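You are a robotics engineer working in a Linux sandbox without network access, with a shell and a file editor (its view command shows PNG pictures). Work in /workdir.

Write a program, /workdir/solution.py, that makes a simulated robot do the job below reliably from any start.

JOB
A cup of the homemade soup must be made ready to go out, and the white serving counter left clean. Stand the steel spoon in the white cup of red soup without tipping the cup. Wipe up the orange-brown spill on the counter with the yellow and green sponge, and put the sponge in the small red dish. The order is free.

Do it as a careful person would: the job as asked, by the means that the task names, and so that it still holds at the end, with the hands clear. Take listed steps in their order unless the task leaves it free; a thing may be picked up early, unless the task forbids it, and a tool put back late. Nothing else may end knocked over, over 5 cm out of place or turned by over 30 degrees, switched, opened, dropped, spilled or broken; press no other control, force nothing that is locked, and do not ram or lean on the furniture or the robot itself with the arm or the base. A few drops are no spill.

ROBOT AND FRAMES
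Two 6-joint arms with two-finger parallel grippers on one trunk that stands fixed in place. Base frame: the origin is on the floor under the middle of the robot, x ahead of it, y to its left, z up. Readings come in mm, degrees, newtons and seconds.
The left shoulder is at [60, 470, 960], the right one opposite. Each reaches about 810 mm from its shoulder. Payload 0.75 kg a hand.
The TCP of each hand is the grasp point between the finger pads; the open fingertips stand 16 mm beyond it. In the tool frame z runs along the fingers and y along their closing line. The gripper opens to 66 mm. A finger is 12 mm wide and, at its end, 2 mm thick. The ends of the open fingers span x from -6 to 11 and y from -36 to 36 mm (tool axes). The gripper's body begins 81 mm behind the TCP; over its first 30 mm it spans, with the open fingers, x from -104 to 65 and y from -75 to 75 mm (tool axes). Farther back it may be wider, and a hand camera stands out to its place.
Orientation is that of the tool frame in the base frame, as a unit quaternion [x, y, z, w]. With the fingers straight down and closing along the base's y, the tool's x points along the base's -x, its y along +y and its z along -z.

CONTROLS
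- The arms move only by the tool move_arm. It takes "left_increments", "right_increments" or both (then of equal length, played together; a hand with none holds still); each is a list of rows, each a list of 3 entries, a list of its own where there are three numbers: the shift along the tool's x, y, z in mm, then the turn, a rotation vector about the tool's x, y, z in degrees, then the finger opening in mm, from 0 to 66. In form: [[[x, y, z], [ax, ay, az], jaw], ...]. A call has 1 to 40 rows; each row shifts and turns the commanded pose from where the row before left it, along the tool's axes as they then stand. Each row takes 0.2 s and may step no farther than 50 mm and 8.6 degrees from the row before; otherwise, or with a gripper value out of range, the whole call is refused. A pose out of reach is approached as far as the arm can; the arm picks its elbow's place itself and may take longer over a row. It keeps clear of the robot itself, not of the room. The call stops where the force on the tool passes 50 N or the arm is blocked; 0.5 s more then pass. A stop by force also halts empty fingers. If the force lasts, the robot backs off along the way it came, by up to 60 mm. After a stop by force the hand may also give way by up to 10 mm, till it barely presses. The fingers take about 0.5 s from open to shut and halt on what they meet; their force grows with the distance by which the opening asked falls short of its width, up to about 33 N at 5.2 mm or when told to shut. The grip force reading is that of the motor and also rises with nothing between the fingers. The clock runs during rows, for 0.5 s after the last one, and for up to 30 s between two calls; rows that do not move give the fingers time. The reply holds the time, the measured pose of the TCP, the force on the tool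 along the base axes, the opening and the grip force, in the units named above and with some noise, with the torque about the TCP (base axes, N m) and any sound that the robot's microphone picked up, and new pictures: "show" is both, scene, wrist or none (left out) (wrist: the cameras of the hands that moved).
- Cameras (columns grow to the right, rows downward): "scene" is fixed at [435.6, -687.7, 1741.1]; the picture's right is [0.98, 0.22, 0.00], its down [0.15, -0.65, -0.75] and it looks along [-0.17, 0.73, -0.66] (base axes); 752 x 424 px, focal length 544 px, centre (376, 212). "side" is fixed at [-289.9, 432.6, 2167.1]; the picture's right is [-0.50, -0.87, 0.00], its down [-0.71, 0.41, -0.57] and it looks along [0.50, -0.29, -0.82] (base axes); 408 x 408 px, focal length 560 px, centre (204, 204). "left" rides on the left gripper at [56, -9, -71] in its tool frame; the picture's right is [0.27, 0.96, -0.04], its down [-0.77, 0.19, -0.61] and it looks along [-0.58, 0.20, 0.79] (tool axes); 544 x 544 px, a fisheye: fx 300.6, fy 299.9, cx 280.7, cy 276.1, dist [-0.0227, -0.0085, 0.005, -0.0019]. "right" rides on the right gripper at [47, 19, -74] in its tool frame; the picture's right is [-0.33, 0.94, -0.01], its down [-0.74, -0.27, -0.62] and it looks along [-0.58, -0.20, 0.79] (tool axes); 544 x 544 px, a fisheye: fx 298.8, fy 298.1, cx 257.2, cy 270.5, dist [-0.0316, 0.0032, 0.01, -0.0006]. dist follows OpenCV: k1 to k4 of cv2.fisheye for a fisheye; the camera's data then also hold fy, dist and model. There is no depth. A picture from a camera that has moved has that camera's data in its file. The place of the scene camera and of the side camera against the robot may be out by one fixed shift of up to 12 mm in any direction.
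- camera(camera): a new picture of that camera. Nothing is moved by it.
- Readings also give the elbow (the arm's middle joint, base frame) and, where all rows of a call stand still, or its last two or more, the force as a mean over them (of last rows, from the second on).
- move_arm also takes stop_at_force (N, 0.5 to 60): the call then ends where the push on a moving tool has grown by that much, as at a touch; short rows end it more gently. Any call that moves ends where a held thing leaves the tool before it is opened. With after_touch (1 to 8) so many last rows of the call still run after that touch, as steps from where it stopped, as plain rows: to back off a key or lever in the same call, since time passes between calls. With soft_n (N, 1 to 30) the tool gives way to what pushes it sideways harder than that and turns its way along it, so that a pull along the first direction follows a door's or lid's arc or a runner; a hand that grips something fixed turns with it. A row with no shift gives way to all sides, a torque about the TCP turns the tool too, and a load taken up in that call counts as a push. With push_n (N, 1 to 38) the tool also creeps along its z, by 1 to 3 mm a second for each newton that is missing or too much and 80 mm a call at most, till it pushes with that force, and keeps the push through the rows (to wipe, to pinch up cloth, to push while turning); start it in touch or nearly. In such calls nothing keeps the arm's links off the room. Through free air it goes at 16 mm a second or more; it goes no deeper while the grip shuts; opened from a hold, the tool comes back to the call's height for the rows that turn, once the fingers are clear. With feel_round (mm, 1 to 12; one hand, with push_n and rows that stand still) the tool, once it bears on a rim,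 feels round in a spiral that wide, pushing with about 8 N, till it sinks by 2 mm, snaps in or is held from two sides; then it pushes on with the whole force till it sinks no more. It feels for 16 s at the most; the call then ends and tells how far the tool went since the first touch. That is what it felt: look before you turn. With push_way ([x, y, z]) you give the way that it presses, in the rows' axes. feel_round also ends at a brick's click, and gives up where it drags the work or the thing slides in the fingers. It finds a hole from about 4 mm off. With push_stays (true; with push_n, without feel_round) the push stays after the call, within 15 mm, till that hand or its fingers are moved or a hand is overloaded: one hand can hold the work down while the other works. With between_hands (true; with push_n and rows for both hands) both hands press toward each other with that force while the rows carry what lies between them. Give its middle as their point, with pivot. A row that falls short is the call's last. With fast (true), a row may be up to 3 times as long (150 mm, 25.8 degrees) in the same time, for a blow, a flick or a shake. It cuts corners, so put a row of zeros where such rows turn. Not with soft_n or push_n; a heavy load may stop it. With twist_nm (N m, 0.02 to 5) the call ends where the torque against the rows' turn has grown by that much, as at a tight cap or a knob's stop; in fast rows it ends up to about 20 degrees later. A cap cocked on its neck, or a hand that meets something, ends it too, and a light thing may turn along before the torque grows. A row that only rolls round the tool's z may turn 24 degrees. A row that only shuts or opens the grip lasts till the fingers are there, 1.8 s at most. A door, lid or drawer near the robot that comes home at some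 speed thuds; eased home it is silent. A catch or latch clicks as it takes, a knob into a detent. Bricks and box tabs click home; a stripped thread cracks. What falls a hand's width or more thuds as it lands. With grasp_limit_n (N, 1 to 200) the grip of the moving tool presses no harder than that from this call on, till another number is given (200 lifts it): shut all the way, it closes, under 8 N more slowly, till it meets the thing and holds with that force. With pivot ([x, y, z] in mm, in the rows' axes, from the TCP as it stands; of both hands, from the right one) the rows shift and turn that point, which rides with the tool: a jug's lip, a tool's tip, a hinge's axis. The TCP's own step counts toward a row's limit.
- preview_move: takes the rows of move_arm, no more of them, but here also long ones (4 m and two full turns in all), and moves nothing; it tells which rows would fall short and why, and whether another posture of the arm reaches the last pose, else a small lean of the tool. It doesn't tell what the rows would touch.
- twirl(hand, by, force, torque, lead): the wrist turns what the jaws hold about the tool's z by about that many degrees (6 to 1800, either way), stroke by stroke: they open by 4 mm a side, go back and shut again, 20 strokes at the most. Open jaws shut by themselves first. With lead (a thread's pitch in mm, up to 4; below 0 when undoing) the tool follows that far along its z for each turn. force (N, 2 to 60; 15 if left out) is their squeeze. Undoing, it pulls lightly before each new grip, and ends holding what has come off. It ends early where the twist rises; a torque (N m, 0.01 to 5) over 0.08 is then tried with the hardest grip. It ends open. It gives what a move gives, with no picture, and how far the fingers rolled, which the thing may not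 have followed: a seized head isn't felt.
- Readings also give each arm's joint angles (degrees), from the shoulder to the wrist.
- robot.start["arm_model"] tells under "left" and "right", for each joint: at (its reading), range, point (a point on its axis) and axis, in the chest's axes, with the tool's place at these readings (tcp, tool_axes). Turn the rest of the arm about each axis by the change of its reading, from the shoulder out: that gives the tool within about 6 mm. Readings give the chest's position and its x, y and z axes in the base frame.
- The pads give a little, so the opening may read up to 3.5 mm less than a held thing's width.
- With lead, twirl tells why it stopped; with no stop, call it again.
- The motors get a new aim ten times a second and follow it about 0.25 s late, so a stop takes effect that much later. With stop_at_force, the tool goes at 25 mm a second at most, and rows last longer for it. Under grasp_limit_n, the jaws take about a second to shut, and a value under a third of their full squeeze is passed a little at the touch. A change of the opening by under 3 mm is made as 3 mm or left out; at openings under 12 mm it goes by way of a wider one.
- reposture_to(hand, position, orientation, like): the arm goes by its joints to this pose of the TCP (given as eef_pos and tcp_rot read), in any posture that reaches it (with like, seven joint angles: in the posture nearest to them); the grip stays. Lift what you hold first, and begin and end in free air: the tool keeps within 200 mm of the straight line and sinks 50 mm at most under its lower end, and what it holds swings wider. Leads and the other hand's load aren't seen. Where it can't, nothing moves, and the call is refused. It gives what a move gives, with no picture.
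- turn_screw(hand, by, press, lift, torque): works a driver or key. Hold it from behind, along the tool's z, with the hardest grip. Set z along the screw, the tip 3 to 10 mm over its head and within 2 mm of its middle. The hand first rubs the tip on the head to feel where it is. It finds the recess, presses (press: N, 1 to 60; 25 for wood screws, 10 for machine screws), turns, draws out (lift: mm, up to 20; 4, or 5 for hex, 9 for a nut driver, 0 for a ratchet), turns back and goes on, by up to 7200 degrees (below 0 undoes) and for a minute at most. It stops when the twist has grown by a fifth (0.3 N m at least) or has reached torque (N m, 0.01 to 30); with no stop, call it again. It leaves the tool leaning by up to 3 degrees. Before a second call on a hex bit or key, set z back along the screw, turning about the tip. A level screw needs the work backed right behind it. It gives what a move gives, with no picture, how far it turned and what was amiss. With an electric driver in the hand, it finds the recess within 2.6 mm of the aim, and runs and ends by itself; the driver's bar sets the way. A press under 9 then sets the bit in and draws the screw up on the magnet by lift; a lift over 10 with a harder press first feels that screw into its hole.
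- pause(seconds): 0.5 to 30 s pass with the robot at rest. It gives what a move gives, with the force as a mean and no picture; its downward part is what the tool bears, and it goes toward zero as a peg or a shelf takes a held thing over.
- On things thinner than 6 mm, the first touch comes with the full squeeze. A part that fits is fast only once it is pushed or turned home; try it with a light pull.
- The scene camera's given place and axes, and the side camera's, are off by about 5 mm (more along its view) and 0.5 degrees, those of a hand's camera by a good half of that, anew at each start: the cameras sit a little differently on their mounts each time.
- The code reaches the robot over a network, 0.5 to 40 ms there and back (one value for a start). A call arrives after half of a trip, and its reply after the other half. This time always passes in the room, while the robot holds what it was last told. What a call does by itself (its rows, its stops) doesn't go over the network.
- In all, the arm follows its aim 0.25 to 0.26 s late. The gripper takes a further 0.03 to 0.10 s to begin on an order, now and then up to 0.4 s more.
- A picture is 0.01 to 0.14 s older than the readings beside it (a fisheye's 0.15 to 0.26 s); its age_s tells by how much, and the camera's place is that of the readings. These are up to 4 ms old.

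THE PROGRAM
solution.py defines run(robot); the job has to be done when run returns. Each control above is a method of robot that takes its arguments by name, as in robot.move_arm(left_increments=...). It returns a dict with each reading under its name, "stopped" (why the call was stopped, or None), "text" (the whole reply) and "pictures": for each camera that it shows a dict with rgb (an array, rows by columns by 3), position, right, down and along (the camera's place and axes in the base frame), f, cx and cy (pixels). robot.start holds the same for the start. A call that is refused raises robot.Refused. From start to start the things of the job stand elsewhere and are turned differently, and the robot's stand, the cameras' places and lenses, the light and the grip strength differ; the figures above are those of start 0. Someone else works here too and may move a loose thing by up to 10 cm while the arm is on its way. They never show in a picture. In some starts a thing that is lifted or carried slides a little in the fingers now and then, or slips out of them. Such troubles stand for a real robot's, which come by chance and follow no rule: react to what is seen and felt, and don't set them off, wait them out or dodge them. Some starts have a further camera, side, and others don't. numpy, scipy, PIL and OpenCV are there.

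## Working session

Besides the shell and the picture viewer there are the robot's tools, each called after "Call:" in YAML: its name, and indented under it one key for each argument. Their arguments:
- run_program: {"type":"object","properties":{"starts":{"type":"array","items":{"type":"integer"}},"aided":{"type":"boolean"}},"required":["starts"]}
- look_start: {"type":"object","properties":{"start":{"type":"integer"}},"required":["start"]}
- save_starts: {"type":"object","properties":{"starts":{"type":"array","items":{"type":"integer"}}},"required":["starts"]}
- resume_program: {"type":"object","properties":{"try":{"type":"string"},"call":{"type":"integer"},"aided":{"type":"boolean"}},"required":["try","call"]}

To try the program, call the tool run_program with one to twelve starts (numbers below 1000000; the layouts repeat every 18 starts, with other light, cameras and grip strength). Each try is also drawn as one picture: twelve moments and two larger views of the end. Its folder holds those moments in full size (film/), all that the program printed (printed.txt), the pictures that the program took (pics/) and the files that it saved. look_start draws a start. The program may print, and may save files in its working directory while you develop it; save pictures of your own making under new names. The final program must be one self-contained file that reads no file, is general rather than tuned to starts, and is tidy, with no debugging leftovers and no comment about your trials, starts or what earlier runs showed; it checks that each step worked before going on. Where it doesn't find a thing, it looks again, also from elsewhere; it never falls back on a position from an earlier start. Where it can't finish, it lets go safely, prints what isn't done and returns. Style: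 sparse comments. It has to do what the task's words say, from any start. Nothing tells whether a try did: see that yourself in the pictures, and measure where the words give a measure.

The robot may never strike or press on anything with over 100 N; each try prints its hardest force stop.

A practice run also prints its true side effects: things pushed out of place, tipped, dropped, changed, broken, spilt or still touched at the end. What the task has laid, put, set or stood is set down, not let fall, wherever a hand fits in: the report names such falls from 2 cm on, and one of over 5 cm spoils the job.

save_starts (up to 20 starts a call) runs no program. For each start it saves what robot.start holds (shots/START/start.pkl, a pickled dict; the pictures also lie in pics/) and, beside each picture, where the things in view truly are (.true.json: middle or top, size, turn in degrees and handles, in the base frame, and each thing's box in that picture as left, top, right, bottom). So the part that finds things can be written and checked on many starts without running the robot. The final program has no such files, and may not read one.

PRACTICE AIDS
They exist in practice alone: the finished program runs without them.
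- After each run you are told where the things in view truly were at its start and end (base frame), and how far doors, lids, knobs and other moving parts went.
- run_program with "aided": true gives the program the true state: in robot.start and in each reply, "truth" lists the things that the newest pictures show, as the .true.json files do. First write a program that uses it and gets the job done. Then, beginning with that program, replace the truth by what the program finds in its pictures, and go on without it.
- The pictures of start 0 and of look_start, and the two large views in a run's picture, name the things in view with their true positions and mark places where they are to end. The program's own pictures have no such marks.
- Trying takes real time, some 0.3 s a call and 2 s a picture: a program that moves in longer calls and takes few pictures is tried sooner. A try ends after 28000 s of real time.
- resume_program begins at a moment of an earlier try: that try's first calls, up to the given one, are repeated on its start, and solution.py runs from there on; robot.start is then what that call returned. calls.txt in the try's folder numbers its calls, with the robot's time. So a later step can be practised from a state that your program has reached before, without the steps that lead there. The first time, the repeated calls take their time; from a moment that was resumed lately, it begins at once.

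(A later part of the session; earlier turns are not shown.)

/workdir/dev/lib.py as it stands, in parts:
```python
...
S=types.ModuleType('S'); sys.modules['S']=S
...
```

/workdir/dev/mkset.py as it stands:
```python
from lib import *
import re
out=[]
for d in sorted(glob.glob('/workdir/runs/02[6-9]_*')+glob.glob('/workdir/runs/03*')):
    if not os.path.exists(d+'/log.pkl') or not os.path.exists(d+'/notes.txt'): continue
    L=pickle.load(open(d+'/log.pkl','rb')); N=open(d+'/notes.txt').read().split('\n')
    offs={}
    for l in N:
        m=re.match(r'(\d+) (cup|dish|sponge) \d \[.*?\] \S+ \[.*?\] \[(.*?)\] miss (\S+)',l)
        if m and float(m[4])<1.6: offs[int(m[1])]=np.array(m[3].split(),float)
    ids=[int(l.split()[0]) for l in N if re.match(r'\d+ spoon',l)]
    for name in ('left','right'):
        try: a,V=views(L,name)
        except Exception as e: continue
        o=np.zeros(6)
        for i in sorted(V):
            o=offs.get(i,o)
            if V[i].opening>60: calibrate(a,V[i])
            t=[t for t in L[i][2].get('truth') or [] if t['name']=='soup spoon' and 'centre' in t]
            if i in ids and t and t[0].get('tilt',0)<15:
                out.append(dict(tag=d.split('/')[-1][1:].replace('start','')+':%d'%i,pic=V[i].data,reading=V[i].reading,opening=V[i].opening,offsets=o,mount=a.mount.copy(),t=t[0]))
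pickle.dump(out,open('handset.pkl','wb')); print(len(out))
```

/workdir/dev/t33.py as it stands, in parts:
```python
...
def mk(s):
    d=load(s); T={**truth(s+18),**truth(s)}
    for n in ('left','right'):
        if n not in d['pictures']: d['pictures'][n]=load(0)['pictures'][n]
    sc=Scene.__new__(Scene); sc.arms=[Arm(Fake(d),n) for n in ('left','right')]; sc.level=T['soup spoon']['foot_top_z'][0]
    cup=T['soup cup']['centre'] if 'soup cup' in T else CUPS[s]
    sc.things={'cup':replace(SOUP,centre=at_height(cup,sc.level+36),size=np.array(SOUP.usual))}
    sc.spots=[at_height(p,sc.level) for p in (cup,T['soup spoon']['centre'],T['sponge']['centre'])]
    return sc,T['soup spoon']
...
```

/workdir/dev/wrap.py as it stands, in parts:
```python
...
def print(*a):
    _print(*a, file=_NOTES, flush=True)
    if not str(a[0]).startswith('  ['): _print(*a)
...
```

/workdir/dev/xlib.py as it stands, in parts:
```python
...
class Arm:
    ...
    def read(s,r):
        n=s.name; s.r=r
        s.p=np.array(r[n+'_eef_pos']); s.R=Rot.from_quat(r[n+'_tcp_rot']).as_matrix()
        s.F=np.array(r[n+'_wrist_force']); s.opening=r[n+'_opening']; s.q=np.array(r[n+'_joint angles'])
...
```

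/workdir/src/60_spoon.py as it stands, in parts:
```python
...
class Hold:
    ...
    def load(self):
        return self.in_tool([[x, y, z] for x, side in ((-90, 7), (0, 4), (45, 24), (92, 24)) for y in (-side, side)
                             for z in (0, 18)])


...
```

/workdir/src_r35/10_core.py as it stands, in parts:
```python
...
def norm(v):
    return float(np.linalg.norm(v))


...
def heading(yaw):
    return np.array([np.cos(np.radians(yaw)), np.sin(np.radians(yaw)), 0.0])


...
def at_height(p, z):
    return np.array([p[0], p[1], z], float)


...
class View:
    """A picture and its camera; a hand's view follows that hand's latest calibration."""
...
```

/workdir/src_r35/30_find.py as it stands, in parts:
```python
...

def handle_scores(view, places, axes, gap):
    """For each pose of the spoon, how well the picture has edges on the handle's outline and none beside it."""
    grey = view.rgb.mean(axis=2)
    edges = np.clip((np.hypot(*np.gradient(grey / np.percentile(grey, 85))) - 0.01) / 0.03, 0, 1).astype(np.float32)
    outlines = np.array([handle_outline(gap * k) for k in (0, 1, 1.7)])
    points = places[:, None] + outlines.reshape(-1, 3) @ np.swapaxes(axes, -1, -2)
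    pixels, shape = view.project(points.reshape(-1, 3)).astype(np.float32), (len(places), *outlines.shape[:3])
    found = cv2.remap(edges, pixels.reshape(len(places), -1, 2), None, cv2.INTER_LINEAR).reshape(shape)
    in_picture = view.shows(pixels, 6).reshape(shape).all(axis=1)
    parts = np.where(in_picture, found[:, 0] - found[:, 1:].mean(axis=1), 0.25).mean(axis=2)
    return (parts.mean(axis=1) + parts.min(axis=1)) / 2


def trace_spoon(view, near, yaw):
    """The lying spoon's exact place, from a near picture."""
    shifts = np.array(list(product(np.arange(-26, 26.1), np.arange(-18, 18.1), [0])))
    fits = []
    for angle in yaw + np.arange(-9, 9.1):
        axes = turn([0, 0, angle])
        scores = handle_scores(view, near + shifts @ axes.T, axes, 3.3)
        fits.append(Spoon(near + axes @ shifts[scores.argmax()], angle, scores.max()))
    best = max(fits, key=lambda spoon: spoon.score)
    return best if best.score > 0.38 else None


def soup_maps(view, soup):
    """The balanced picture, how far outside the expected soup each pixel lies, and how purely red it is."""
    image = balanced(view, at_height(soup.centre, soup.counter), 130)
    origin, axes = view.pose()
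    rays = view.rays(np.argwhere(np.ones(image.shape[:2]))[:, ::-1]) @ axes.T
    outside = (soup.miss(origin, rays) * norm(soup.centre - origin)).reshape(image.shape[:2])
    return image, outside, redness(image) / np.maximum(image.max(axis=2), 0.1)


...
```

View /workdir/dev/a.png

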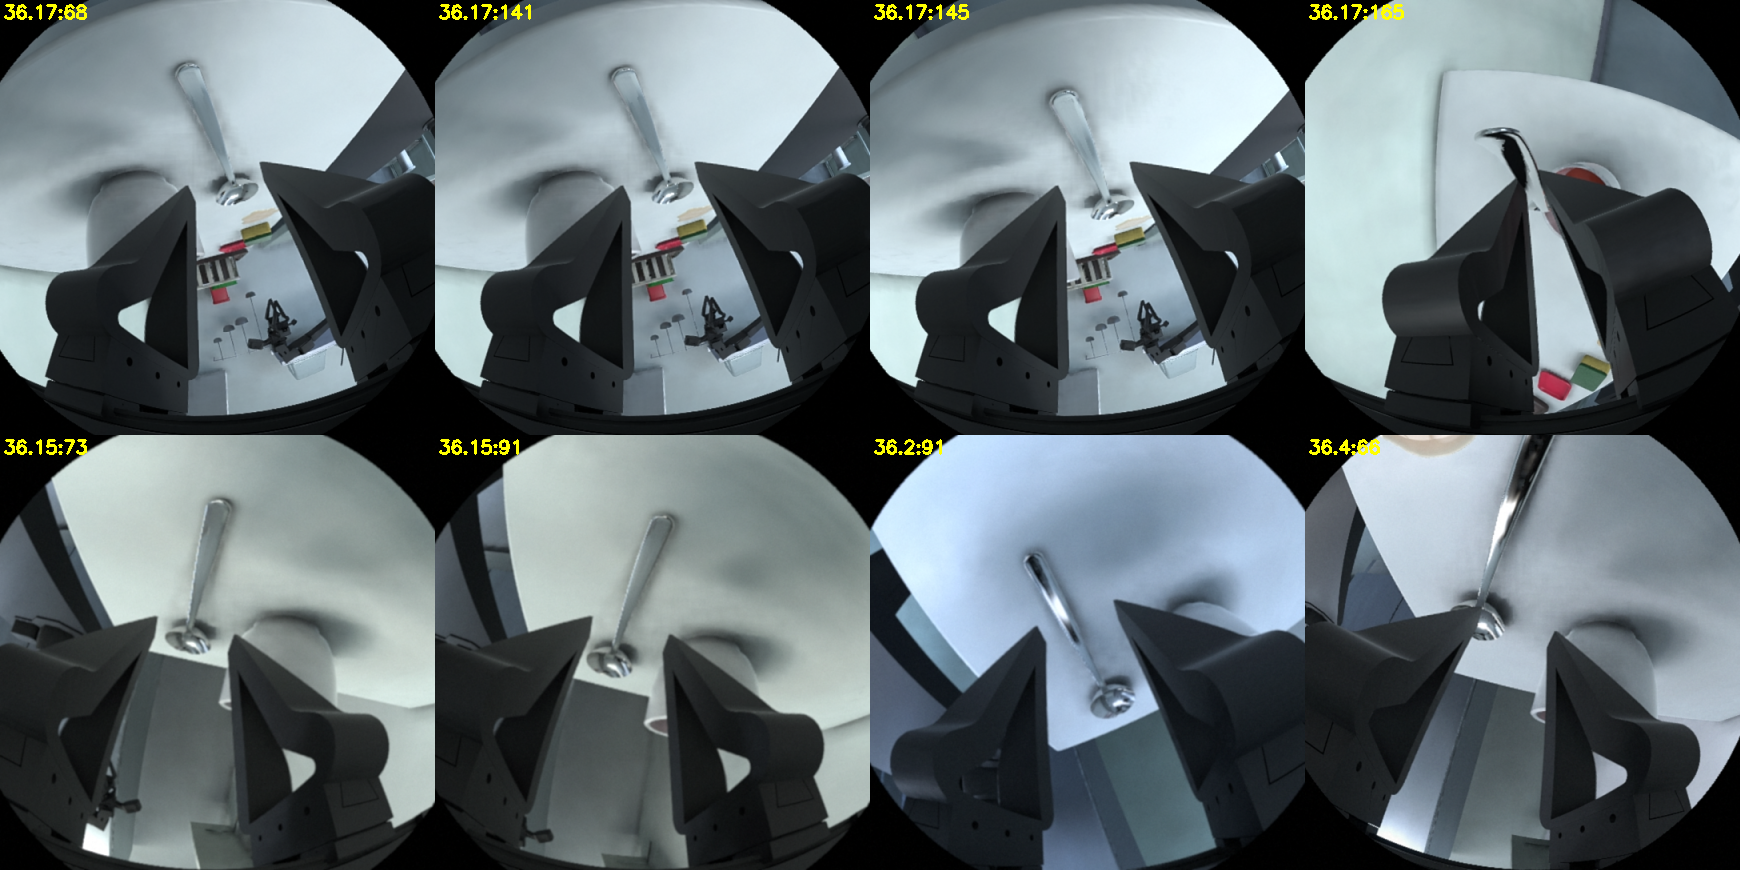

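```bash
cd /workdir/dev && python3 - <<'E'
s=open('mkset.py').read()
s=s.replace("glob.glob('/workdir/runs/02[6-9]_*')+glob.glob('/workdir/runs/03*')","glob.glob('/workdir/runs/03[3-9]*')").replace(r"(cup|dish|sponge) \d \[",r"(cup|dish|sponge) \d \w* ?\[")
open('mkset.py','w').write(s)
E
python3 mkset.py; cat > t35.py <<'E'
from lib import *
from types import SimpleNamespace as NS
from multiprocessing import Pool
import inspect
cv2.setNumThreads(1)
D=[d for d in pickle.load(open('handset.pkl','rb')) if d['opening']<40]
src=open('/workdir/src/30_find.py').read(); src=src[src.index('def handle_scores'):src.index('def soup_maps')].replace('> 0.38','> -1').replace('np.arange(-9, 9.1)','np.arange(-9, 9.1, 1.5)')
VAR=[(0.01,0.03,3.3),(0.007,0.018,3.3),(0.007,0.018,4.5),(0.005,0.012,4.5)]
def one(d):
    a=NS(reading=d['reading'],opening=d['opening'],offsets=d['offsets'],mount=d['mount']); v=View(d['pic'],a); t=d['t']; out=[]
    for lo,sc,g in VAR:
        exec(src.replace('- 0.01) / 0.03',f'- {lo}) / {sc}').replace('3.3',str(g)),S.__dict__)
        c=at_height(t['centre'],t['foot_top_z'][0]); s=S.trace_spoon(v,c,t['yaw']); c=s.centre
        out.append([s.score,*c[:2]]+[S.trace_spoon(v,c+heading(t['yaw'])*a+heading(t['yaw']+90)*b,t['yaw']).score for a,b in ((60,0),(-60,0),(0,40))])
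    return out
D=[d for i,d in enumerate(D) if d['tag'].startswith('36') or i%2==0]
R=np.array(Pool(2).map(one,D)); np.set_printoptions(precision=2); print(R.shape)
for k,v in enumerate(VAR):
    print(v,'true',np.sort(R[:,k,0])[:12],np.median(R[:,k,0]),'false',np.sort(R[:,k,3:].ravel())[::-1][:10],'moved',np.sort(np.linalg.norm(R[:,k,1:3]-R[:,0,1:3],axis=1))[::-1][:6])
print([D[i]['tag'] for i in np.argsort(R[:,2,0])[:8]])
E
time python3 t35.py
```

```text
200
Still running in the background as job /tmp/bash_jobs.1000/614f95ea0ae8 (pid 7317).
```

```bash
cat /tmp/bash_jobs.1000/614f95ea0ae8/stdout
```

```text
200
(58, 4, 6)
(0.01, 0.03, 3.3) true [0.28 0.35 0.36 0.37 0.39 0.4  0.41 0.42 0.43 0.46 0.46 0.48] 0.640537679195404 false [0.45 0.45 0.43 0.43 0.42 0.41 0.41 0.41 0.41 0.4 ] moved [0. 0. 0. 0. 0. 0.]
(0.007, 0.018, 3.3) true [0.25 0.3  0.32 0.33 0.34 0.35 0.35 0.37 0.4  0.4  0.4  0.41] 0.49395613372325897 false [0.44 0.44 0.44 0.42 0.41 0.41 0.41 0.4  0.4  0.4 ] moved [24.35 22.47 21.2  19.85 15.8  13.86]
(0.007, 0.018, 4.5) true [0.37 0.42 0.43 0.44 0.45 0.46 0.5  0.51 0.51 0.52 0.53 0.54] 0.6118378937244415 false [0.47 0.46 0.46 0.46 0.46 0.45 0.45 0.45 0.45 0.45] moved [13.41 12.02 11.28  8.8   8.29  8.02]
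(0.005, 0.012, 4.5) true [0.34 0.36 0.38 0.38 0.38 0.4  0.41 0.42 0.43 0.43 0.43 0.44] 0.49849602580070496 false [0.5  0.47 0.47 0.46 0.45 0.45 0.45 0.44 0.43 0.43] moved [25.1  16.99 16.58 12.   11.85 11.69]
['34_3:124', '34_1:125', '36_15:73', '36_11:32', '34_1:150', '36_17:36', '36_7:34', '36_4:66']
```

```bash
cd /workdir/dev && sed -i 's/^VAR=.*/VAR=[(0.01,0.03,3.3),(0.01,0.03,4.3),(0.008,0.04,4.3)]/' t35.py && timeout 570 python3 t35.py
```

```text
(58, 3, 6)
(0.01, 0.03, 3.3) true [0.28 0.35 0.36 0.37 0.39 0.4  0.41 0.42 0.43 0.46 0.46 0.48] 0.640537679195404 false [0.45 0.45 0.43 0.43 0.42 0.41 0.41 0.41 0.41 0.4 ] moved [0. 0. 0. 0. 0. 0.]
(0.01, 0.03, 4.3) true [0.39 0.41 0.43 0.43 0.45 0.47 0.48 0.49 0.5  0.5  0.51 0.52] 0.6787000298500061 false [0.51 0.5  0.47 0.46 0.46 0.46 0.46 0.44 0.44 0.44] moved [9.11 9.   3.05 2.84 2.81 2.4 ]
(0.008, 0.04, 4.3) true [0.34 0.37 0.39 0.4  0.41 0.42 0.43 0.46 0.46 0.47 0.48 0.5 ] 0.6511521935462952 false [0.48 0.47 0.46 0.46 0.45 0.45 0.45 0.45 0.45 0.44] moved [9.11 8.69 6.   5.08 5.   4.12]
['36_15:73', '34_3:124', '36_11:32', '36_17:145', '36_17:104', '36_2:91', '34_1:125', '36_15:91']
```

```bash
cd /workdir && ls && wc -l src/*.py && cat build.sh && cat src/60_spoon.py
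```

```text
__pycache__
build.sh
dev
pics
runs
shots
solution.py
src
src_r31
src_r34
src_r35
start0
  334 src/10_core.py
  162 src/20_fit.py
  219 src/30_find.py
  198 src/40_scene.py
  286 src/50_sponge.py
  426 src/60_spoon.py
   35 src/70_run.py
 1660 total
#!/bin/bash
cd /workdir
if [ "$1" = final ]; then cat src/*.py | grep -v '#DEV' > solution.py; else cat src/*.py $1 dev/wrap.py > solution.py; fi
python3 -m py_compile solution.py


# ---------------------------------------------------------------- the spoon

SPOON_JAW = 34.0
SPOON_SLOPE = 51.0      # a little steeper than it comes to rest in the cup
CUP_RADIUS, CUP_HEIGHT = 48.0, 71.0
OVER_CUP = 90.0         # from the pose for letting go up to where the bowl clears the rim
CARRY_HEIGHT = 120.0    # clears the cup even where the arm trails below its aim
STAND_BACK = 35.0       # toward the handle's end, which brings that into the picture
HAND = np.r_[filled(BODY), finger_points(SPOON_JAW, -1), finger_points(SPOON_JAW, 1)]


@dataclass
class Grasp:
    """How the fingers come down on the lying spoon."""
    along: float        # the pinch, from the spoon's middle toward its bowl
    pitch: float
    roll: float

    @property
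    def cost(self):
        return abs(self.along + 20) / 5 + abs(self.pitch) / 8 + abs(self.roll) / 2

    @property
    def balanced(self):
        return abs(self.along + 20) <= 15


GRASPS = sorted((Grasp(along, pitch, roll) for along, pitch, roll
                 in product((-70, -50, -35, -20, -5, 10, 25), range(-40, 41, 10), range(-32, 33, 8))
                 if spoon_height(along) - 12.5 * abs(np.sin(np.radians(roll))) > 2), key=lambda grasp: grasp.cost)


@dataclass
class Hold:
    """How the fingers hold the spoon."""
    along: float
    droop: float        # of the bowl, from the tool's -x toward its z
    depth: float = 7.0  # the pinch on the tool's z

    @property
    def axes(self):
        return turn([0, self.droop - 180, 0])

    @property
    def pinched(self):
        return np.array([self.along, 0, spoon_height(self.along)])

    def in_tool(self, points):
        return (np.array(points) - self.pinched) @ self.axes.T + [PAD_X, 0, self.depth]

    def load(self):
        return self.in_tool([[x, y, z] for x, side in ((-90, 7), (0, 4), (45, 24), (92, 24)) for y in (-side, side)
                             for z in (0, 18)])


class Server:
    """Takes the spoon by its handle and stands it in the cup."""

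    def __init__(self, scene):
        self.scene, self.arm, self.draws = scene, None, 0
        self.held = self.rest = self.cup_size = self.posture = None
        self.askew = self.over_cup = self.done = False

    def undone(self):
        return ["the spoon does not stand in the cup"] * (not self.done)

    def clearance(self, p, R, load=()):
        """The least distance of the hand and its load from the cup, and of the hand's body from the counter."""
        corners = np.r_[HAND, filled(load)] if len(load) else HAND
        points = p + corners @ R.T - self.scene.place("cup")
        from_cup = np.maximum(np.hypot(points[:, 0], points[:, 1]) - CUP_RADIUS, points[:, 2] - CUP_HEIGHT)
        return min(from_cup.min(), points[corners[:, 2] < -20, 2].min())

    def best_release(self, arm, hold):
        """Cost and pose for holding the spoon in the cup, leaning as it will rest; None if out of reach."""
        soup, best = self.scene.things["cup"], None
        scale = soup.scale if self.cup_size is not None else 1.0
        tip = hold.in_tool([SPOON_LENGTH * (scale - 0.5), 0, 9])
        for roll, yaw in product((0, -20, 20, -40, 40, -60, 60, -80, 80), range(0, 360, 15)):
            if best and best[0] < abs(roll) / 10:
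                break
            R = turn([0, 0, yaw]) @ turn([0, SPOON_SLOPE, 0]) @ turn([roll, 0, 0]) @ hold.axes.T
            p = soup.centre + heading(yaw) * 14 + UP * (8 - SOUP.height * scale) - R @ tip
            margin = min(arm.margin(p, R), arm.margin(p + UP * OVER_CUP, R))
            if margin > 4 and self.clearance(p, R) > 6:
                cost = abs(roll) / 10 + max(0, 18 - margin) / 2 + max(0, 16 - self.clearance(p, R)) / 2
                if self.posture is not None and arm is self.arm:
                    cost += norm(arm.joints(p, R) - self.posture) / 20
                if best is None or cost < best[0]:
                    best = cost, p, R
        return best

    def release_pose(self, hold):
        release = self.best_release(self.arm, hold)
        if release is None:
            raise Trouble("the cup is out of reach")
        note("release", release[0], self.arm.joints(*release[1:]))  #DEV
        self.posture = self.arm.joints(*release[1:])
        return release[1:]

    def grasp_pose(self, grasp):
        yaw = self.scene.things["spoon"].yaw
        R = turn(heading(yaw) * grasp.roll) @ facing(yaw, grasp.pitch)
        return self.scene.place("spoon") + heading(yaw) * grasp.along + UP * 9 - R @ [PAD_X, 0, 8], R

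    def hover_pose(self, arm, grasp, height):
        """A pose over the grasp, if possible drawn back so that the handle's end is in the picture."""
        (p, R), way = self.grasp_pose(grasp), heading(self.scene.things["spoon"].yaw)
        for back in np.linspace(np.clip(STAND_BACK + 20 + grasp.along, 0, 50), 0, 3):
            pose = arm.lifted(p - way * back, R, height)
            if pose[0][2] > p[2] + height - 1 and self.clearance(*pose) > 5:
                return pose
        return None

    def best_grasp(self, arm):
        """Cost and grasp from which the spoon can best be stood in the cup, or failing that be drawn nearer."""
        usual = min((self.best_release(hand, Hold(-20, 0)) or [20])[0] for hand in self.scene.arms)
        best, releases = (np.inf, None), {}
        for grasp in GRASPS:
            if grasp.cost >= best[0]:
                break
            p, R = self.grasp_pose(grasp)
            margin = min(arm.margin(p + UP * height, R) for height in (-15, 22))
            clearance = self.clearance(p, R) if margin > 3 else 0.0
            cost = grasp.cost + max(0, 12 - margin) / 2 + max(0, 18 - clearance) / 2
            if clearance > 5 and cost < best[0] and all(self.hover_pose(arm, grasp, height) for height in (25, 45)):
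                hold = grasp.along, grasp.pitch
                if grasp.balanced and hold not in releases:
                    releases[hold] = self.best_release(arm, Hold(*hold))
                if releases.get(hold):
                    cost += releases[hold][0]
                else:
                    cost += usual + 6 * (1 + grasp.balanced + self.draws)
                if cost < best[0]:
                    best = cost, grasp
        return best

    def hold_from(self, grasp):
        """The hold that a grasp gives, if the spoon can be stood in the cup with it."""
        hold = grasp and grasp.balanced and Hold(grasp.along, grasp.pitch)
        return hold if hold and self.best_release(self.arm, hold) else None

    def prepare(self):
        """Choose a hand and measure the cup with it, last of all in the posture for letting go."""
        scene = self.scene
        scene.need("cup"), scene.need("spoon")
        arm = min(scene.arms, key=lambda arm: (self.best_grasp(arm)[0], apart(arm.shoulder, scene.place("spoon"))))
        scene.make_room(arm)
        if arm is self.arm and self.cup_size is not None:
            gauge = Gauge(scene, arm, "cup", self.cup_size)
        else:
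            self.arm, self.cup_size, self.posture = arm, None, None
            scene.level_doubt = max(scene.level_doubt, 6.0)
            gauge = scene.measure(arm, "cup", [(160, 0, 10, 0), (130, 40, 25, -15), (130, -30, 15, 22)])
            self.cup_size = scene.things["cup"].size
        hold = self.hold_from(self.best_grasp(arm)[1])
        if hold is None:
            return
        for height in (OVER_CUP, 50, 50, 50):
            before, (p, R) = scene.place("cup"), self.release_pose(hold)
            arm.jaw = OPEN
            arm.travel(p + UP * height, R, scene.level + CARRY_HEIGHT)
            if not gauge.add(arm.look()):
                break
            if height < OVER_CUP and apart(before, scene.place("cup")) < 6:
                self.cup_size = scene.things["cup"].size
                return
        self.cup_size = None
        raise Trouble("the cup is not where it was seen")

    def spot(self):
        """Find the spoon from two heights; what is not on the counter shows at two places."""
        scene = self.scene
        for distance in (200, 135, 170, 135):
            before, place = scene.things["spoon"], scene.place("spoon")
            view = scene.view_of(self.arm, place - heading(before.yaw) * STAND_BACK, distance, before.yaw)
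            spoon = find_spoon(view, place, 130)
            note("spoon", spoon)  #DEV
            if not spoon:
                break
            scene.things["spoon"] = spoon
            if distance < 200 and apart(before.centre, spoon.centre) + abs(wrap(before.yaw - spoon.yaw)) < 35:
                scene.spots.append(spoon.centre)
                return
        del scene.things["spoon"]
        raise Trouble("the spoon is not where it was seen")

    def hover(self, grasp):
        """Bring the fingers just over the handle and see exactly where it lies."""
        scene, arm = self.scene, self.arm
        arm.jaw = SPOON_JAW
        for height in (45, 25, 25, 25):
            before, pose = scene.things["spoon"], self.hover_pose(arm, grasp, height)
            if pose is None:
                raise Trouble("there is no room over the spoon")
            if height > 25:
                arm.travel(*pose, scene.level + 95)
            arm.settle(*pose, 3, 2)
            spoon = trace_spoon(arm.look(), scene.place("spoon"), before.yaw)
            note("spoon", spoon)  #DEV
            if not spoon:
                raise Trouble("the spoon is not under the hand")
            scene.things["spoon"] = spoon
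            if height == 25 and apart(before.centre, spoon.centre) < 7:
                return
        raise Trouble("the spoon does not stay in its place")

    def take(self):
        scene, arm = self.scene, self.arm
        self.spot()
        cost, grasp = self.best_grasp(arm)
        note("style", arm.name, cost, grasp)  #DEV
        if grasp is None or cost > 8 + min(self.best_grasp(other)[0] for other in scene.arms):
            raise Trouble("the spoon is out of this hand's reach")
        self.hover(grasp)
        self.over_cup = False
        p, R = self.grasp_pose(grasp)
        arm.settle(p + UP * 18, R, 2, 3)
        self.touch_down(p, R)
        if abs(grasp.roll) > 10:
            arm.set_jaw(16)
            self.touch_down(p, R)
        arm.set_jaw(0, 5)
        note("shut", arm.p - p, arm.opening, scene.level)  #DEV
        if arm.opening < 1.2:
            raise Trouble("the fingers have missed the handle")
        depth = (scene.level + spoon_height(grasp.along) - arm.tips[2]) / arm.R[2, 2] + TIP
        self.held, self.rest = Hold(grasp.along, grasp.pitch, np.clip(depth, 5, 13)), (arm.p, arm.R)
        if self.hold_from(grasp) is None or (arm.opening < 5 and grasp.roll):
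            self.draw_clear()
            raise Trouble("the spoon had to be drawn to a better place first")
        if arm.opening < 5:
            self.held = None
            raise Trouble("the fingers have not caught the handle by its edges")
        arm.rise(30)
        self.regard(arm.look())
        self.draw_in()

    def touch_down(self, p, R):
        """Lower the fingertips until they stop on the counter, and ease the pressure again."""
        arm, stalls = self.arm, 0
        while stalls < 2:
            height, lead = arm.p[2], arm.reading[0][2] - arm.aim[0][2]
            if height < p[2] - 20 or lead > 30:
                raise Trouble("the counter is not felt where it was seen")
            arm.play([(arm.aim[0] + at_height(0.5 * (p - arm.p), -3), arm.aim[1])], rest=1)
            stalls = stalls + 1 if height - arm.p[2] < 0.6 and height < p[2] + 12 else 0
        self.scene.level = arm.tips[2] - np.abs(arm.R[2, :2]) @ [4.7, arm.opening / 2 + 1]
        self.scene.level_doubt = 2.0
        arm.play([(arm.aim[0] + UP * 3, arm.aim[1])])

    def draw_clear(self):
        """Slide the spoon over the counter to where it can be taken better, and leave it there."""
        scene, arm, (p, R) = self.scene, self.arm, self.rest
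        spoon, load, options = scene.things["spoon"], self.held.load(), [(np.inf, np.zeros(3))]
        start, room, self.held = spoon.centre, min(self.clearance(p, R, load), 12) - 2, None
        for yaw, distance in product(range(0, 360, 30), (40, 80)):
            shift = heading(yaw) * distance
            spoon.centre = start + shift
            if scene.overhang(spoon.centre) < 15 and all(
                    self.clearance(p + shift * k, R, load) > room and arm.margin(p + shift * k, R) > 3 for k in (0.3, 0.6, 1)):
                cost = min(50, *(self.best_grasp(hand)[0] for hand in scene.arms))
                options.append((cost + apart(spoon.centre, arm.shoulder) / 100, shift))
        shift = min(options, key=lambda option: option[0])[1]
        note("draw", shift, sorted(round(cost, 1) for cost, _ in options))  #DEV
        spoon.centre, self.draws = start + shift, self.draws + 1
        for k in np.linspace(0, 1, 6):
            arm.nudge(p + shift * k + UP * 5, R, step=8)
        arm.settle(p + shift + UP * 2, R, 2, 2)
        arm.set_jaw(SPOON_JAW, 4)

    def draw_in(self):
        """Carry the spoon toward the cup, away from the counter's edge, before it is lifted high."""
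        arm, (p, R) = self.arm, self.rest
        way = unit(self.scene.place("cup") - self.scene.place("spoon"))
        for _ in range(8):
            further = p + way * 10 + UP * 25
            if self.clearance(further, R, self.held.load()) < 35 or arm.margin(further, R) < 6:
                break
            p = p + way * 10
        self.rest = p, R
        arm.nudge(p + UP * 28, R, step=20)

    def regard(self, view):
        """Check that the spoon is held, and see how far it has swung or slid in the fingers."""
        arm, held = self.arm, self.held
        if arm.opening < 1.2:
            self.held = None
            raise Trouble("the spoon has slipped out")
        changes = np.array(list(product(range(-16, 17), range(-2, 61, 2))))
        holds = [replace(held, along=held.along + slid, droop=held.droop + swung) for slid, swung in changes]
        pinch, scores = arm.p + arm.R @ [PAD_X, 0, held.depth], 0.0
        for roll in (0, -35, 35):
            axes = arm.R @ np.array([hold.axes for hold in holds]) @ turn([roll, 0, 0])
            places = pinch - np.array([A @ hold.pinched for A, hold in zip(axes, holds)])
            scores = np.maximum(scores, handle_scores(view, places, axes, 1.6) - abs(roll) / 700)
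        best = np.argmax(scores - np.minimum(np.abs(changes) @ [0.003, 0.008], 0.12))
        note("hold", arm.opening, arm.grip, scores[best], holds[best].along, holds[best].droop)  #DEV
        if scores[best] < 0.3 or not 4.5 < arm.opening < 14:
            self.askew = True
            raise Trouble("the spoon sits askew in the fingers")
        self.held = holds[best]

    def lay_down(self):
        """Put the spoon back on the counter. Drawn backward as it sinks, it comes level however it hangs."""
        scene, arm, (p, R) = self.scene, self.arm, self.rest
        spoon, floor = scene.things["spoon"], scene.level + CARRY_HEIGHT
        if apart(arm.p, p) > 15:
            hanging = replace(self.held, droop=self.held.droop + 45).load()
            arm.travel(p + heading(spoon.yaw) * 50 + UP * 115, R, floor, [*self.held.load(), *hanging], step=25, swing=6)
            arm.move(p + heading(spoon.yaw) * 10 + UP * 70, R, step=10)
        arm.settle(p + UP * 2, R, 2, 3)
        spoon.centre = at_height(p, scene.level) - heading(spoon.yaw) * self.held.along
        self.held, self.askew = None, False
        arm.set_jaw(SPOON_JAW, 4)
        arm.rise(90)

    def glance(self, release, earlier):
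        """A picture of the soup past the shut fingers, if possible with the hand turned as for letting go."""
        scene, arm = self.scene, self.arm
        soup, load, middle = scene.things["cup"], self.held.load(), self.held.in_tool([0, 0, 9])
        free, best = free_sight(arm, arm.opening, load), None
        turns = [(release, 0.0)] + [(turn([0, 0, a]) @ release, 0.15) for a in (-35, 35)] + [(self.rest[1], 0.25)]
        for (R, cost), distance, yaw, height in product(turns, (40, 80, 120, 160), range(0, 360, 20), (45, 75)):
            p = scene.place("cup") + heading(yaw) * distance - R @ middle
            p[2] = scene.level + CUP_HEIGHT + height - (np.r_[load, BODY] @ R[2]).min()
            if arm.margin(p, R) < 5:
                continue
            sight = p + R @ arm.lens.place - soup.centre
            merit = (share_seen(arm, free, soup.outline(), p, R) - cost - norm(sight) / 1500
                     - 3 * max(0.0, 0.75 - unit(sight)[2]) - max(0.0, scene.overhang(p + R @ middle) - 25) / 120
                     - sum(max(0.0, 1 - norm(p - other) / 60) * 0.3 for other in earlier))
            if best is None or merit > best[0]:
                best = merit, p, R
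        if best is None:
            raise Trouble("there is no place to look from")
        note("glance", best[0], best[1] - soup.centre)  #DEV
        earlier.append(best[1])
        arm.travel(best[1], best[2], scene.level + CARRY_HEIGHT, load, step=25, swing=6)
        view = arm.look()
        self.regard(view)
        return view

    def find_cup(self, release):
        """Measure the cup anew with the spoon in the hand; tells how far it is from where it was."""
        scene, stations = self.scene, []
        gauge, first = Gauge(scene, self.arm, "cup", self.cup_size), scene.place("cup")
        for _ in range(6):
            before = scene.place("cup")
            if not gauge.add(self.glance(release, stations), 0.35):
                scene.pick_out("cup", scene.fixed_views())
            elif apart(before, scene.place("cup")) < 8 and (len(gauge.sightings) > 1 or len(stations) == 1):
                return apart(first, scene.place("cup"))
        raise Trouble("the cup is not to be seen")

    def soup_below(self, view):
        """Whether the soup shows between the fingers, round the spoon's bowl, just where it is expected."""
        _, outside, purity = soup_maps(view, self.scene.things["cup"])
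        soup = ndimage.binary_opening((purity > 0.48) & (outside < 70), iterations=2)
        right, wrong = np.sum(soup & (outside < 4)), np.sum(soup & (outside > 8))
        note("below", right, wrong)  #DEV
        return right > 150 and wrong < 0.1 * right

    def stand(self):
        scene, arm, trusted = self.scene, self.arm, False
        p, R = self.release_pose(self.held)
        for _ in range(6):
            self.over_cup = True
            arm.travel(p + UP * OVER_CUP, R, scene.level + CARRY_HEIGHT, self.held.load(), step=25, swing=6)
            arm.settle(p + UP * OVER_CUP, R, 3, 2)
            view = arm.look()
            self.regard(view)
            ready = self.soup_below(view) or trusted
            if not ready:
                trusted = self.find_cup(R) < 10
            p, R = self.release_pose(self.held)
            if ready and norm(turn_of(R @ arm.R.T)) < 20:
                break
        else:
            raise Trouble("the spoon does not come to hang over the soup")
        arm.settle(p + UP * 78, R, 4, 2)
        for height in (50, 24, 10):
            arm.nudge(p + UP * height, R, step=8)
        arm.settle(p, R, 3, 2)
        truly("down", arm.p + arm.R @ self.held.in_tool([0, 0, 9]) - scene.place("cup"), np.degrees(np.arccos((arm.R @ self.held.axes)[2, 2])))  #DEV
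        arm.set_jaw(18, 3)
        arm.set_jaw(SPOON_JAW, 3)
        self.held = None
        arm.play([(arm.aim[0] - R[:, 2] * 55 + UP * 10, arm.aim[1])], step=8)
        truly("away")  #DEV
        arm.rise(60)

    def is_standing(self):
        scene, arm = self.scene, self.arm
        for swing, out in ((0, 0), (60, 10), (-60, 20)):
            gauge, place = Gauge(scene, arm, "cup", self.cup_size), scene.things["cup"].centre
            view = scene.view_of(arm, place, 185, yaw_of(place - arm.shoulder) + swing, out, floor=CLEAR_HEIGHT)
            self.done = gauge.add(view) and spoon_in_soup(view, scene.things["cup"])
            if self.done:
                return True
        scene.things.pop("spoon", None)
        return False

    def work(self):
        if self.held and self.askew:
            self.lay_down()
        elif not self.held and self.over_cup and self.is_standing():
            return
        if not self.held:
            self.prepare()
            self.take()
        self.stand()
        if not self.is_standing():
            raise Trouble("the spoon is not seen in the cup")

    def back_off(self):
        if not self.held:
            self.arm.set_jaw(max(self.arm.jaw, SPOON_JAW))
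        if not self.askew:
            self.arm.rise(np.clip(self.scene.level + 200 - self.arm.p[2], 0, 90))

    def let_go(self):
        if self.held:
            self.lay_down()
```

```bash
cd /workdir && cat src/30_find.py
```

```text
# ---------------------------------------------------------------- finding things

SPONGE = Slab(None, 0.0, None, (95.0, 65.0), 8.0, 31.0)
DISH = Slab(None, 0.0, None, (143.0, 98.0), 20.0, 12.5)
SOUP = Soup(None, 0.0, None, (76.5, 81.7), 0.0, 36.0)
SPOON_LENGTH = 177.0
SPOON_FIELD = 112


@dataclass
class Spoon:
    centre: np.ndarray
    yaw: float          # from the handle toward the bowl
    score: float


@dataclass
class Stain:
    centre: np.ndarray
    points: np.ndarray


def extent(points):
    """Middle, yaw and the two sides of the smallest rectangle round some points."""
    (x, y), (a, b), yaw = cv2.minAreaRect(points[:, :2].astype(np.float32))
    return np.array([x, y, points[0, 2]]), yaw if a >= b else yaw + 90, np.array([max(a, b), min(a, b)])


def find_slab(view, model, near, radius, least=0.55):
    """The sponge, dish or soup within radius of a place on the counter, with its outline in pixels."""
    image = balanced(view, near, radius)
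    sponge, soup = model.usual == SPONGE.usual, isinstance(model, Soup)
    colour = greenness(image) if sponge else redness(image)
    purity = colour / np.maximum(image.max(axis=2), 0.1)
    z, best = near[2] + model.height, None
    for mask in blobs((colour > 0.045) & (purity > 0.17) if sponge else (colour > 0.16) & (purity > 0.33), 60):
        if soup:    # it tints the cup's wall, and differs from that only by the purity of its red
            own = ndimage.binary_opening(purity > 0.72 * np.percentile(purity[mask], 85), iterations=2)
        else:
            own = colour > np.percentile(colour[mask], 35) / 2
        own &= ndimage.binary_dilation(mask, iterations=12 if soup else 3)
        mask = max(blobs(own, 1), key=np.sum, default=mask)
        r, g, b = image[mask].T
        centre, yaw, size = extent(view.on_plane(border(mask), z))
        ratio, orange = size / model.usual, np.percentile((g - b) / np.maximum(r - b, 0.01), 70)
        if soup:
            ratio = np.minimum(ratio * [1, 2], ratio[0])
        off_hue = 0.0 if sponge else max(0.0, 0.06 - orange if soup else orange - 0.06)
        if off_hue > 0.06 or apart(centre, near) > radius or ratio.min() < least or ratio.max() > 1.45:
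            continue
        pixels = free_edge(view, image, mask)
        free = len(pixels) / len(border(mask))
        cost = np.abs(np.log(ratio)).sum() + 8 * off_hue - free + apart(centre, near) / radius / 2
        if free > 0.35 and len(pixels) > 15 and (best is None or cost < best[0]):
            best = cost, replace(model, centre=centre, yaw=yaw, size=size), pixels
    return best and best[1:]


def top_view(view, near, radius, z, cell):
    """The balanced picture laid on a level plane; gives it with the place of every cell."""
    steps = np.arange(-radius, radius + cell, cell)
    x, y = np.meshgrid(near[0] + steps, near[1] + steps)
    places = np.stack([x, y, np.full_like(x, z)], axis=2)
    pixels = view.project(places.reshape(-1, 3))
    pixels[~view.shows(pixels)] = -10
    return cv2.remap(balanced(view, near, radius), pixels.astype(np.float32).reshape(*x.shape, 2), None,
                     cv2.INTER_LINEAR), places


def background(image, cells):
    return cv2.medianBlur(np.clip(image * 190, 1, 255).astype(np.uint8), int(cells) | 1) / np.float32(190)


def bare(image):
    """Where the colour is that of the bare counter."""
    light = image.max(axis=-1)
    return (light > 0.58) & (light - image.min(axis=-1) < 0.13 * light)


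def find_stains(view, near, radius, least):
    """Orange-brown patches of at least so many square mm on the counter, the largest first."""
    cell = 1.0 if radius < 200 else 2.0
    image, places = top_view(view, near, radius + 60, near[2], cell)
    clean = bare(image).astype(np.float32)[..., None]
    window = (int(110 / cell) | 1,) * 2
    white = (cv2.blur(image * clean, window) + 0.01) / (cv2.blur(clean, window)[..., None] + 0.01)
    r, g, b = np.moveaxis(image / white, 2, 0)
    green = greenness(image) > np.maximum(0.04, 0.17 * image[..., 1])
    yellow = (r - b > 0.25 * r) & (r - g < 0.3 * (r - b)) & ndimage.maximum_filter(green, int(80 / cell))
    tan = (r - b > 0.11 * r) & (r - g > 0.2 * (r - b)) & (r - g < 0.8 * (r - b)) & (g > 0.42)
    tan &= ~ndimage.binary_dilation(ndimage.binary_opening(green | yellow | (redness(image) > 0.3)),
                                    iterations=int(7 / cell))
    stains = []
    for mask in blobs(ndimage.binary_opening(tan), least / cell ** 2):
        ring = ndimage.binary_dilation(mask, iterations=int(8 / cell)) & ~ndimage.binary_dilation(mask, iterations=2)
        points = places[mask]
        if (apart(points.mean(axis=0), near) < radius and clean[ring].mean() > 0.45 and extent(points)[2][0] < 140
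                and np.percentile(((r - b) / np.maximum(r, 0.01))[mask], 90) > 0.15):
            stains.append(Stain(extent(points)[0], points))
    return sorted(stains, key=lambda stain: -len(stain.points))


def spoon_height(along):
    return np.interp(along, [-88, -60, 25, 42, 88], [2, 3, 17, 14, 16])


def handle_width(along):
    return np.interp(along, [-83, 30], [11.4, 5.5])


def spoon_parts(yaw, cell, eye):
    """Masks of the bowl's flanks, the halves of the handle and the bare counter beside these,
    as they appear at half the spoon's height from a place relative to its middle."""
    steps = np.arange(-SPOON_FIELD, SPOON_FIELD + cell, cell)
    x, y = np.meshgrid(steps, steps)
    (c, s, _), height = heading(yaw), 9.0
    for _ in range(4):
        k = (eye[2] - height) / (eye[2] - 9)
        a, b = eye[0] + (x - eye[0]) * k, eye[1] + (y - eye[1]) * k
        u, v = a * c + b * s, b * c - a * s
        height = spoon_height(u)
    bowl, handle = np.hypot(u - 65, v) - 23, np.hypot(u - np.clip(u, -83, 42), v) - handle_width(u) / 2
    gap = np.minimum(bowl, handle)
    beside = (gap > 2 + cell) & (gap < 13)
    parts = ((bowl < 0) & (v > 8), (bowl < 0) & (v < -8), (handle < 0) & (u < -25), (handle < 0) & (u >= -25),
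             beside & (u > 35), beside & (u <= 35))
    return [(part / part.sum()).astype(np.float32) for part in parts]


def find_spoon(view, near, radius):
    """The spoon, by its shape in the glints and dark lines that steel makes on the plain counter."""
    cell = 2.0
    image, places = top_view(view, near, radius + SPOON_FIELD, near[2] + 9, cell)
    plain = background(image, 70 / cell)
    grey = image.mean(axis=2) / plain.mean(axis=2)
    detail = cv2.GaussianBlur(np.abs(grey - cv2.GaussianBlur(grey, (0, 0), 3.5 / cell)), (0, 0), 1.2 / cell)
    marks = np.clip(np.maximum((detail - 0.012) / 0.05, (np.abs(grey - 1) - 0.15) / 0.2), 0, 1).astype(np.float32)
    foreign = ~bare(plain) | (np.ptp(image / plain, axis=2) > 0.2) | (image.max(axis=2) == 0)
    foreign |= ndimage.binary_opening(image.max(axis=2) < 0.4, np.ones((int(26 / cell),) * 2))
    steel, cluttered = marks * ~foreign, np.where(foreign, np.float32(0.7), marks)
    best, eye, half = None, view.pose()[0] - near, int(SPOON_FIELD / cell)
    for yaw in np.arange(0, 360, 5.0):
        left, right, end, neck, round_bowl, round_handle = (
            cv2.matchTemplate(source, part, cv2.TM_CCORR)
            for source, part in zip([steel] * 4 + [cluttered] * 2, spoon_parts(yaw, cell, eye)))
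        parts = np.array([np.minimum(left, right) - round_bowl, end - round_handle, neck - round_handle])
        score = np.minimum((parts.mean(axis=0) + parts.min(axis=0)) / 2, 1.5 * parts[0])
        i, j = np.unravel_index(np.argmax(score), score.shape)
        if best is None or score[i, j] > best.score:
            best = Spoon(at_height(places[i + half, j + half], near[2]), yaw, score[i, j])
    return best if best.score > 0.25 else None


def handle_outline(gap):
    """Points so far outside the handle's end and its two sides, from the place under the spoon's middle."""
    u = np.linspace(-80, -30, 14)
    end = [[-83, 0, 2] + heading(a) * (handle_width(-83) / 2 + gap) for a in np.linspace(115, 245, len(u))]
    return np.array([end] + [np.c_[u, side * (handle_width(u) / 2 + gap), spoon_height(u)] for side in (-1, 1)])


def handle_scores(view, places, axes, gap):
    """For each pose of the spoon, how well the picture has edges on the handle's outline and none beside it."""
    grey = view.rgb.mean(axis=2)
    edges = np.clip((np.hypot(*np.gradient(grey / np.percentile(grey, 85))) - 0.01) / 0.03, 0, 1).astype(np.float32)
    outlines = np.array([handle_outline(gap * k) for k in (0, 1, 1.7)])
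    points = places[:, None] + outlines.reshape(-1, 3) @ np.swapaxes(axes, -1, -2)
    pixels, shape = view.project(points.reshape(-1, 3)).astype(np.float32), (len(places), *outlines.shape[:3])
    found = cv2.remap(edges, pixels.reshape(len(places), -1, 2), None, cv2.INTER_LINEAR).reshape(shape)
    in_picture = view.shows(pixels, 6).reshape(shape).all(axis=1)
    parts = np.where(in_picture, found[:, 0] - found[:, 1:].mean(axis=1), 0.25).mean(axis=2)
    return (parts.mean(axis=1) + parts.min(axis=1)) / 2


def trace_spoon(view, near, yaw):
    """The lying spoon's exact place, from a near picture."""
    shifts = np.array(list(product(np.arange(-26, 26.1), np.arange(-18, 18.1), [0])))
    fits = []
    for angle in yaw + np.arange(-9, 9.1):
        axes = turn([0, 0, angle])
        scores = handle_scores(view, near + shifts @ axes.T, axes, 3.3)
        fits.append(Spoon(near + axes @ shifts[scores.argmax()], angle, scores.max()))
    best = max(fits, key=lambda spoon: spoon.score)
    return best if best.score > 0.38 else None


def soup_maps(view, soup):
    """The balanced picture, how far outside the expected soup each pixel lies, and how purely red it is."""
    image = balanced(view, at_height(soup.centre, soup.counter), 130)
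    origin, axes = view.pose()
    rays = view.rays(np.argwhere(np.ones(image.shape[:2]))[:, ::-1]) @ axes.T
    outside = (soup.miss(origin, rays) * norm(soup.centre - origin)).reshape(image.shape[:2])
    return image, outside, redness(image) / np.maximum(image.max(axis=2), 0.1)


def find_mouth(view, soup):
    """The outline of the cup's mouth from above, where the soup is dark but tints the wall up to the rim."""
    if unit(view.pose()[0] - soup.centre)[2] < 0.9:
        return None
    image, outside, purity = soup_maps(view, soup)
    masks = blobs(ndimage.binary_opening((purity > 0.09) & (outside < 70), iterations=3), 1500)
    if not masks:
        return None
    pixels = free_edge(view, 1.6 * image, max(masks, key=np.sum))
    return pixels if len(pixels) > 120 else None


def spoon_in_soup(view, soup):
    """Whether something as slim as the spoon's neck rises out of the soup toward the rim."""
    _, outside, purity = soup_maps(view, soup)
    inside = outside < -2.5
    if not inside.any() or np.median(purity[inside]) < 0.33:
        return False
    for mask in blobs(ndimage.binary_closing(inside & (purity < 0.7 * np.median(purity[inside])), iterations=2), 12):
        length, width = extent(view.on_plane(border(mask), soup.centre[2]))[2]
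        note("neck", length, width)  #DEV
        if length > 14 and 2 < width < 22 and (ndimage.binary_dilation(mask, iterations=3) & ~inside).any():
            return True
    return False
```

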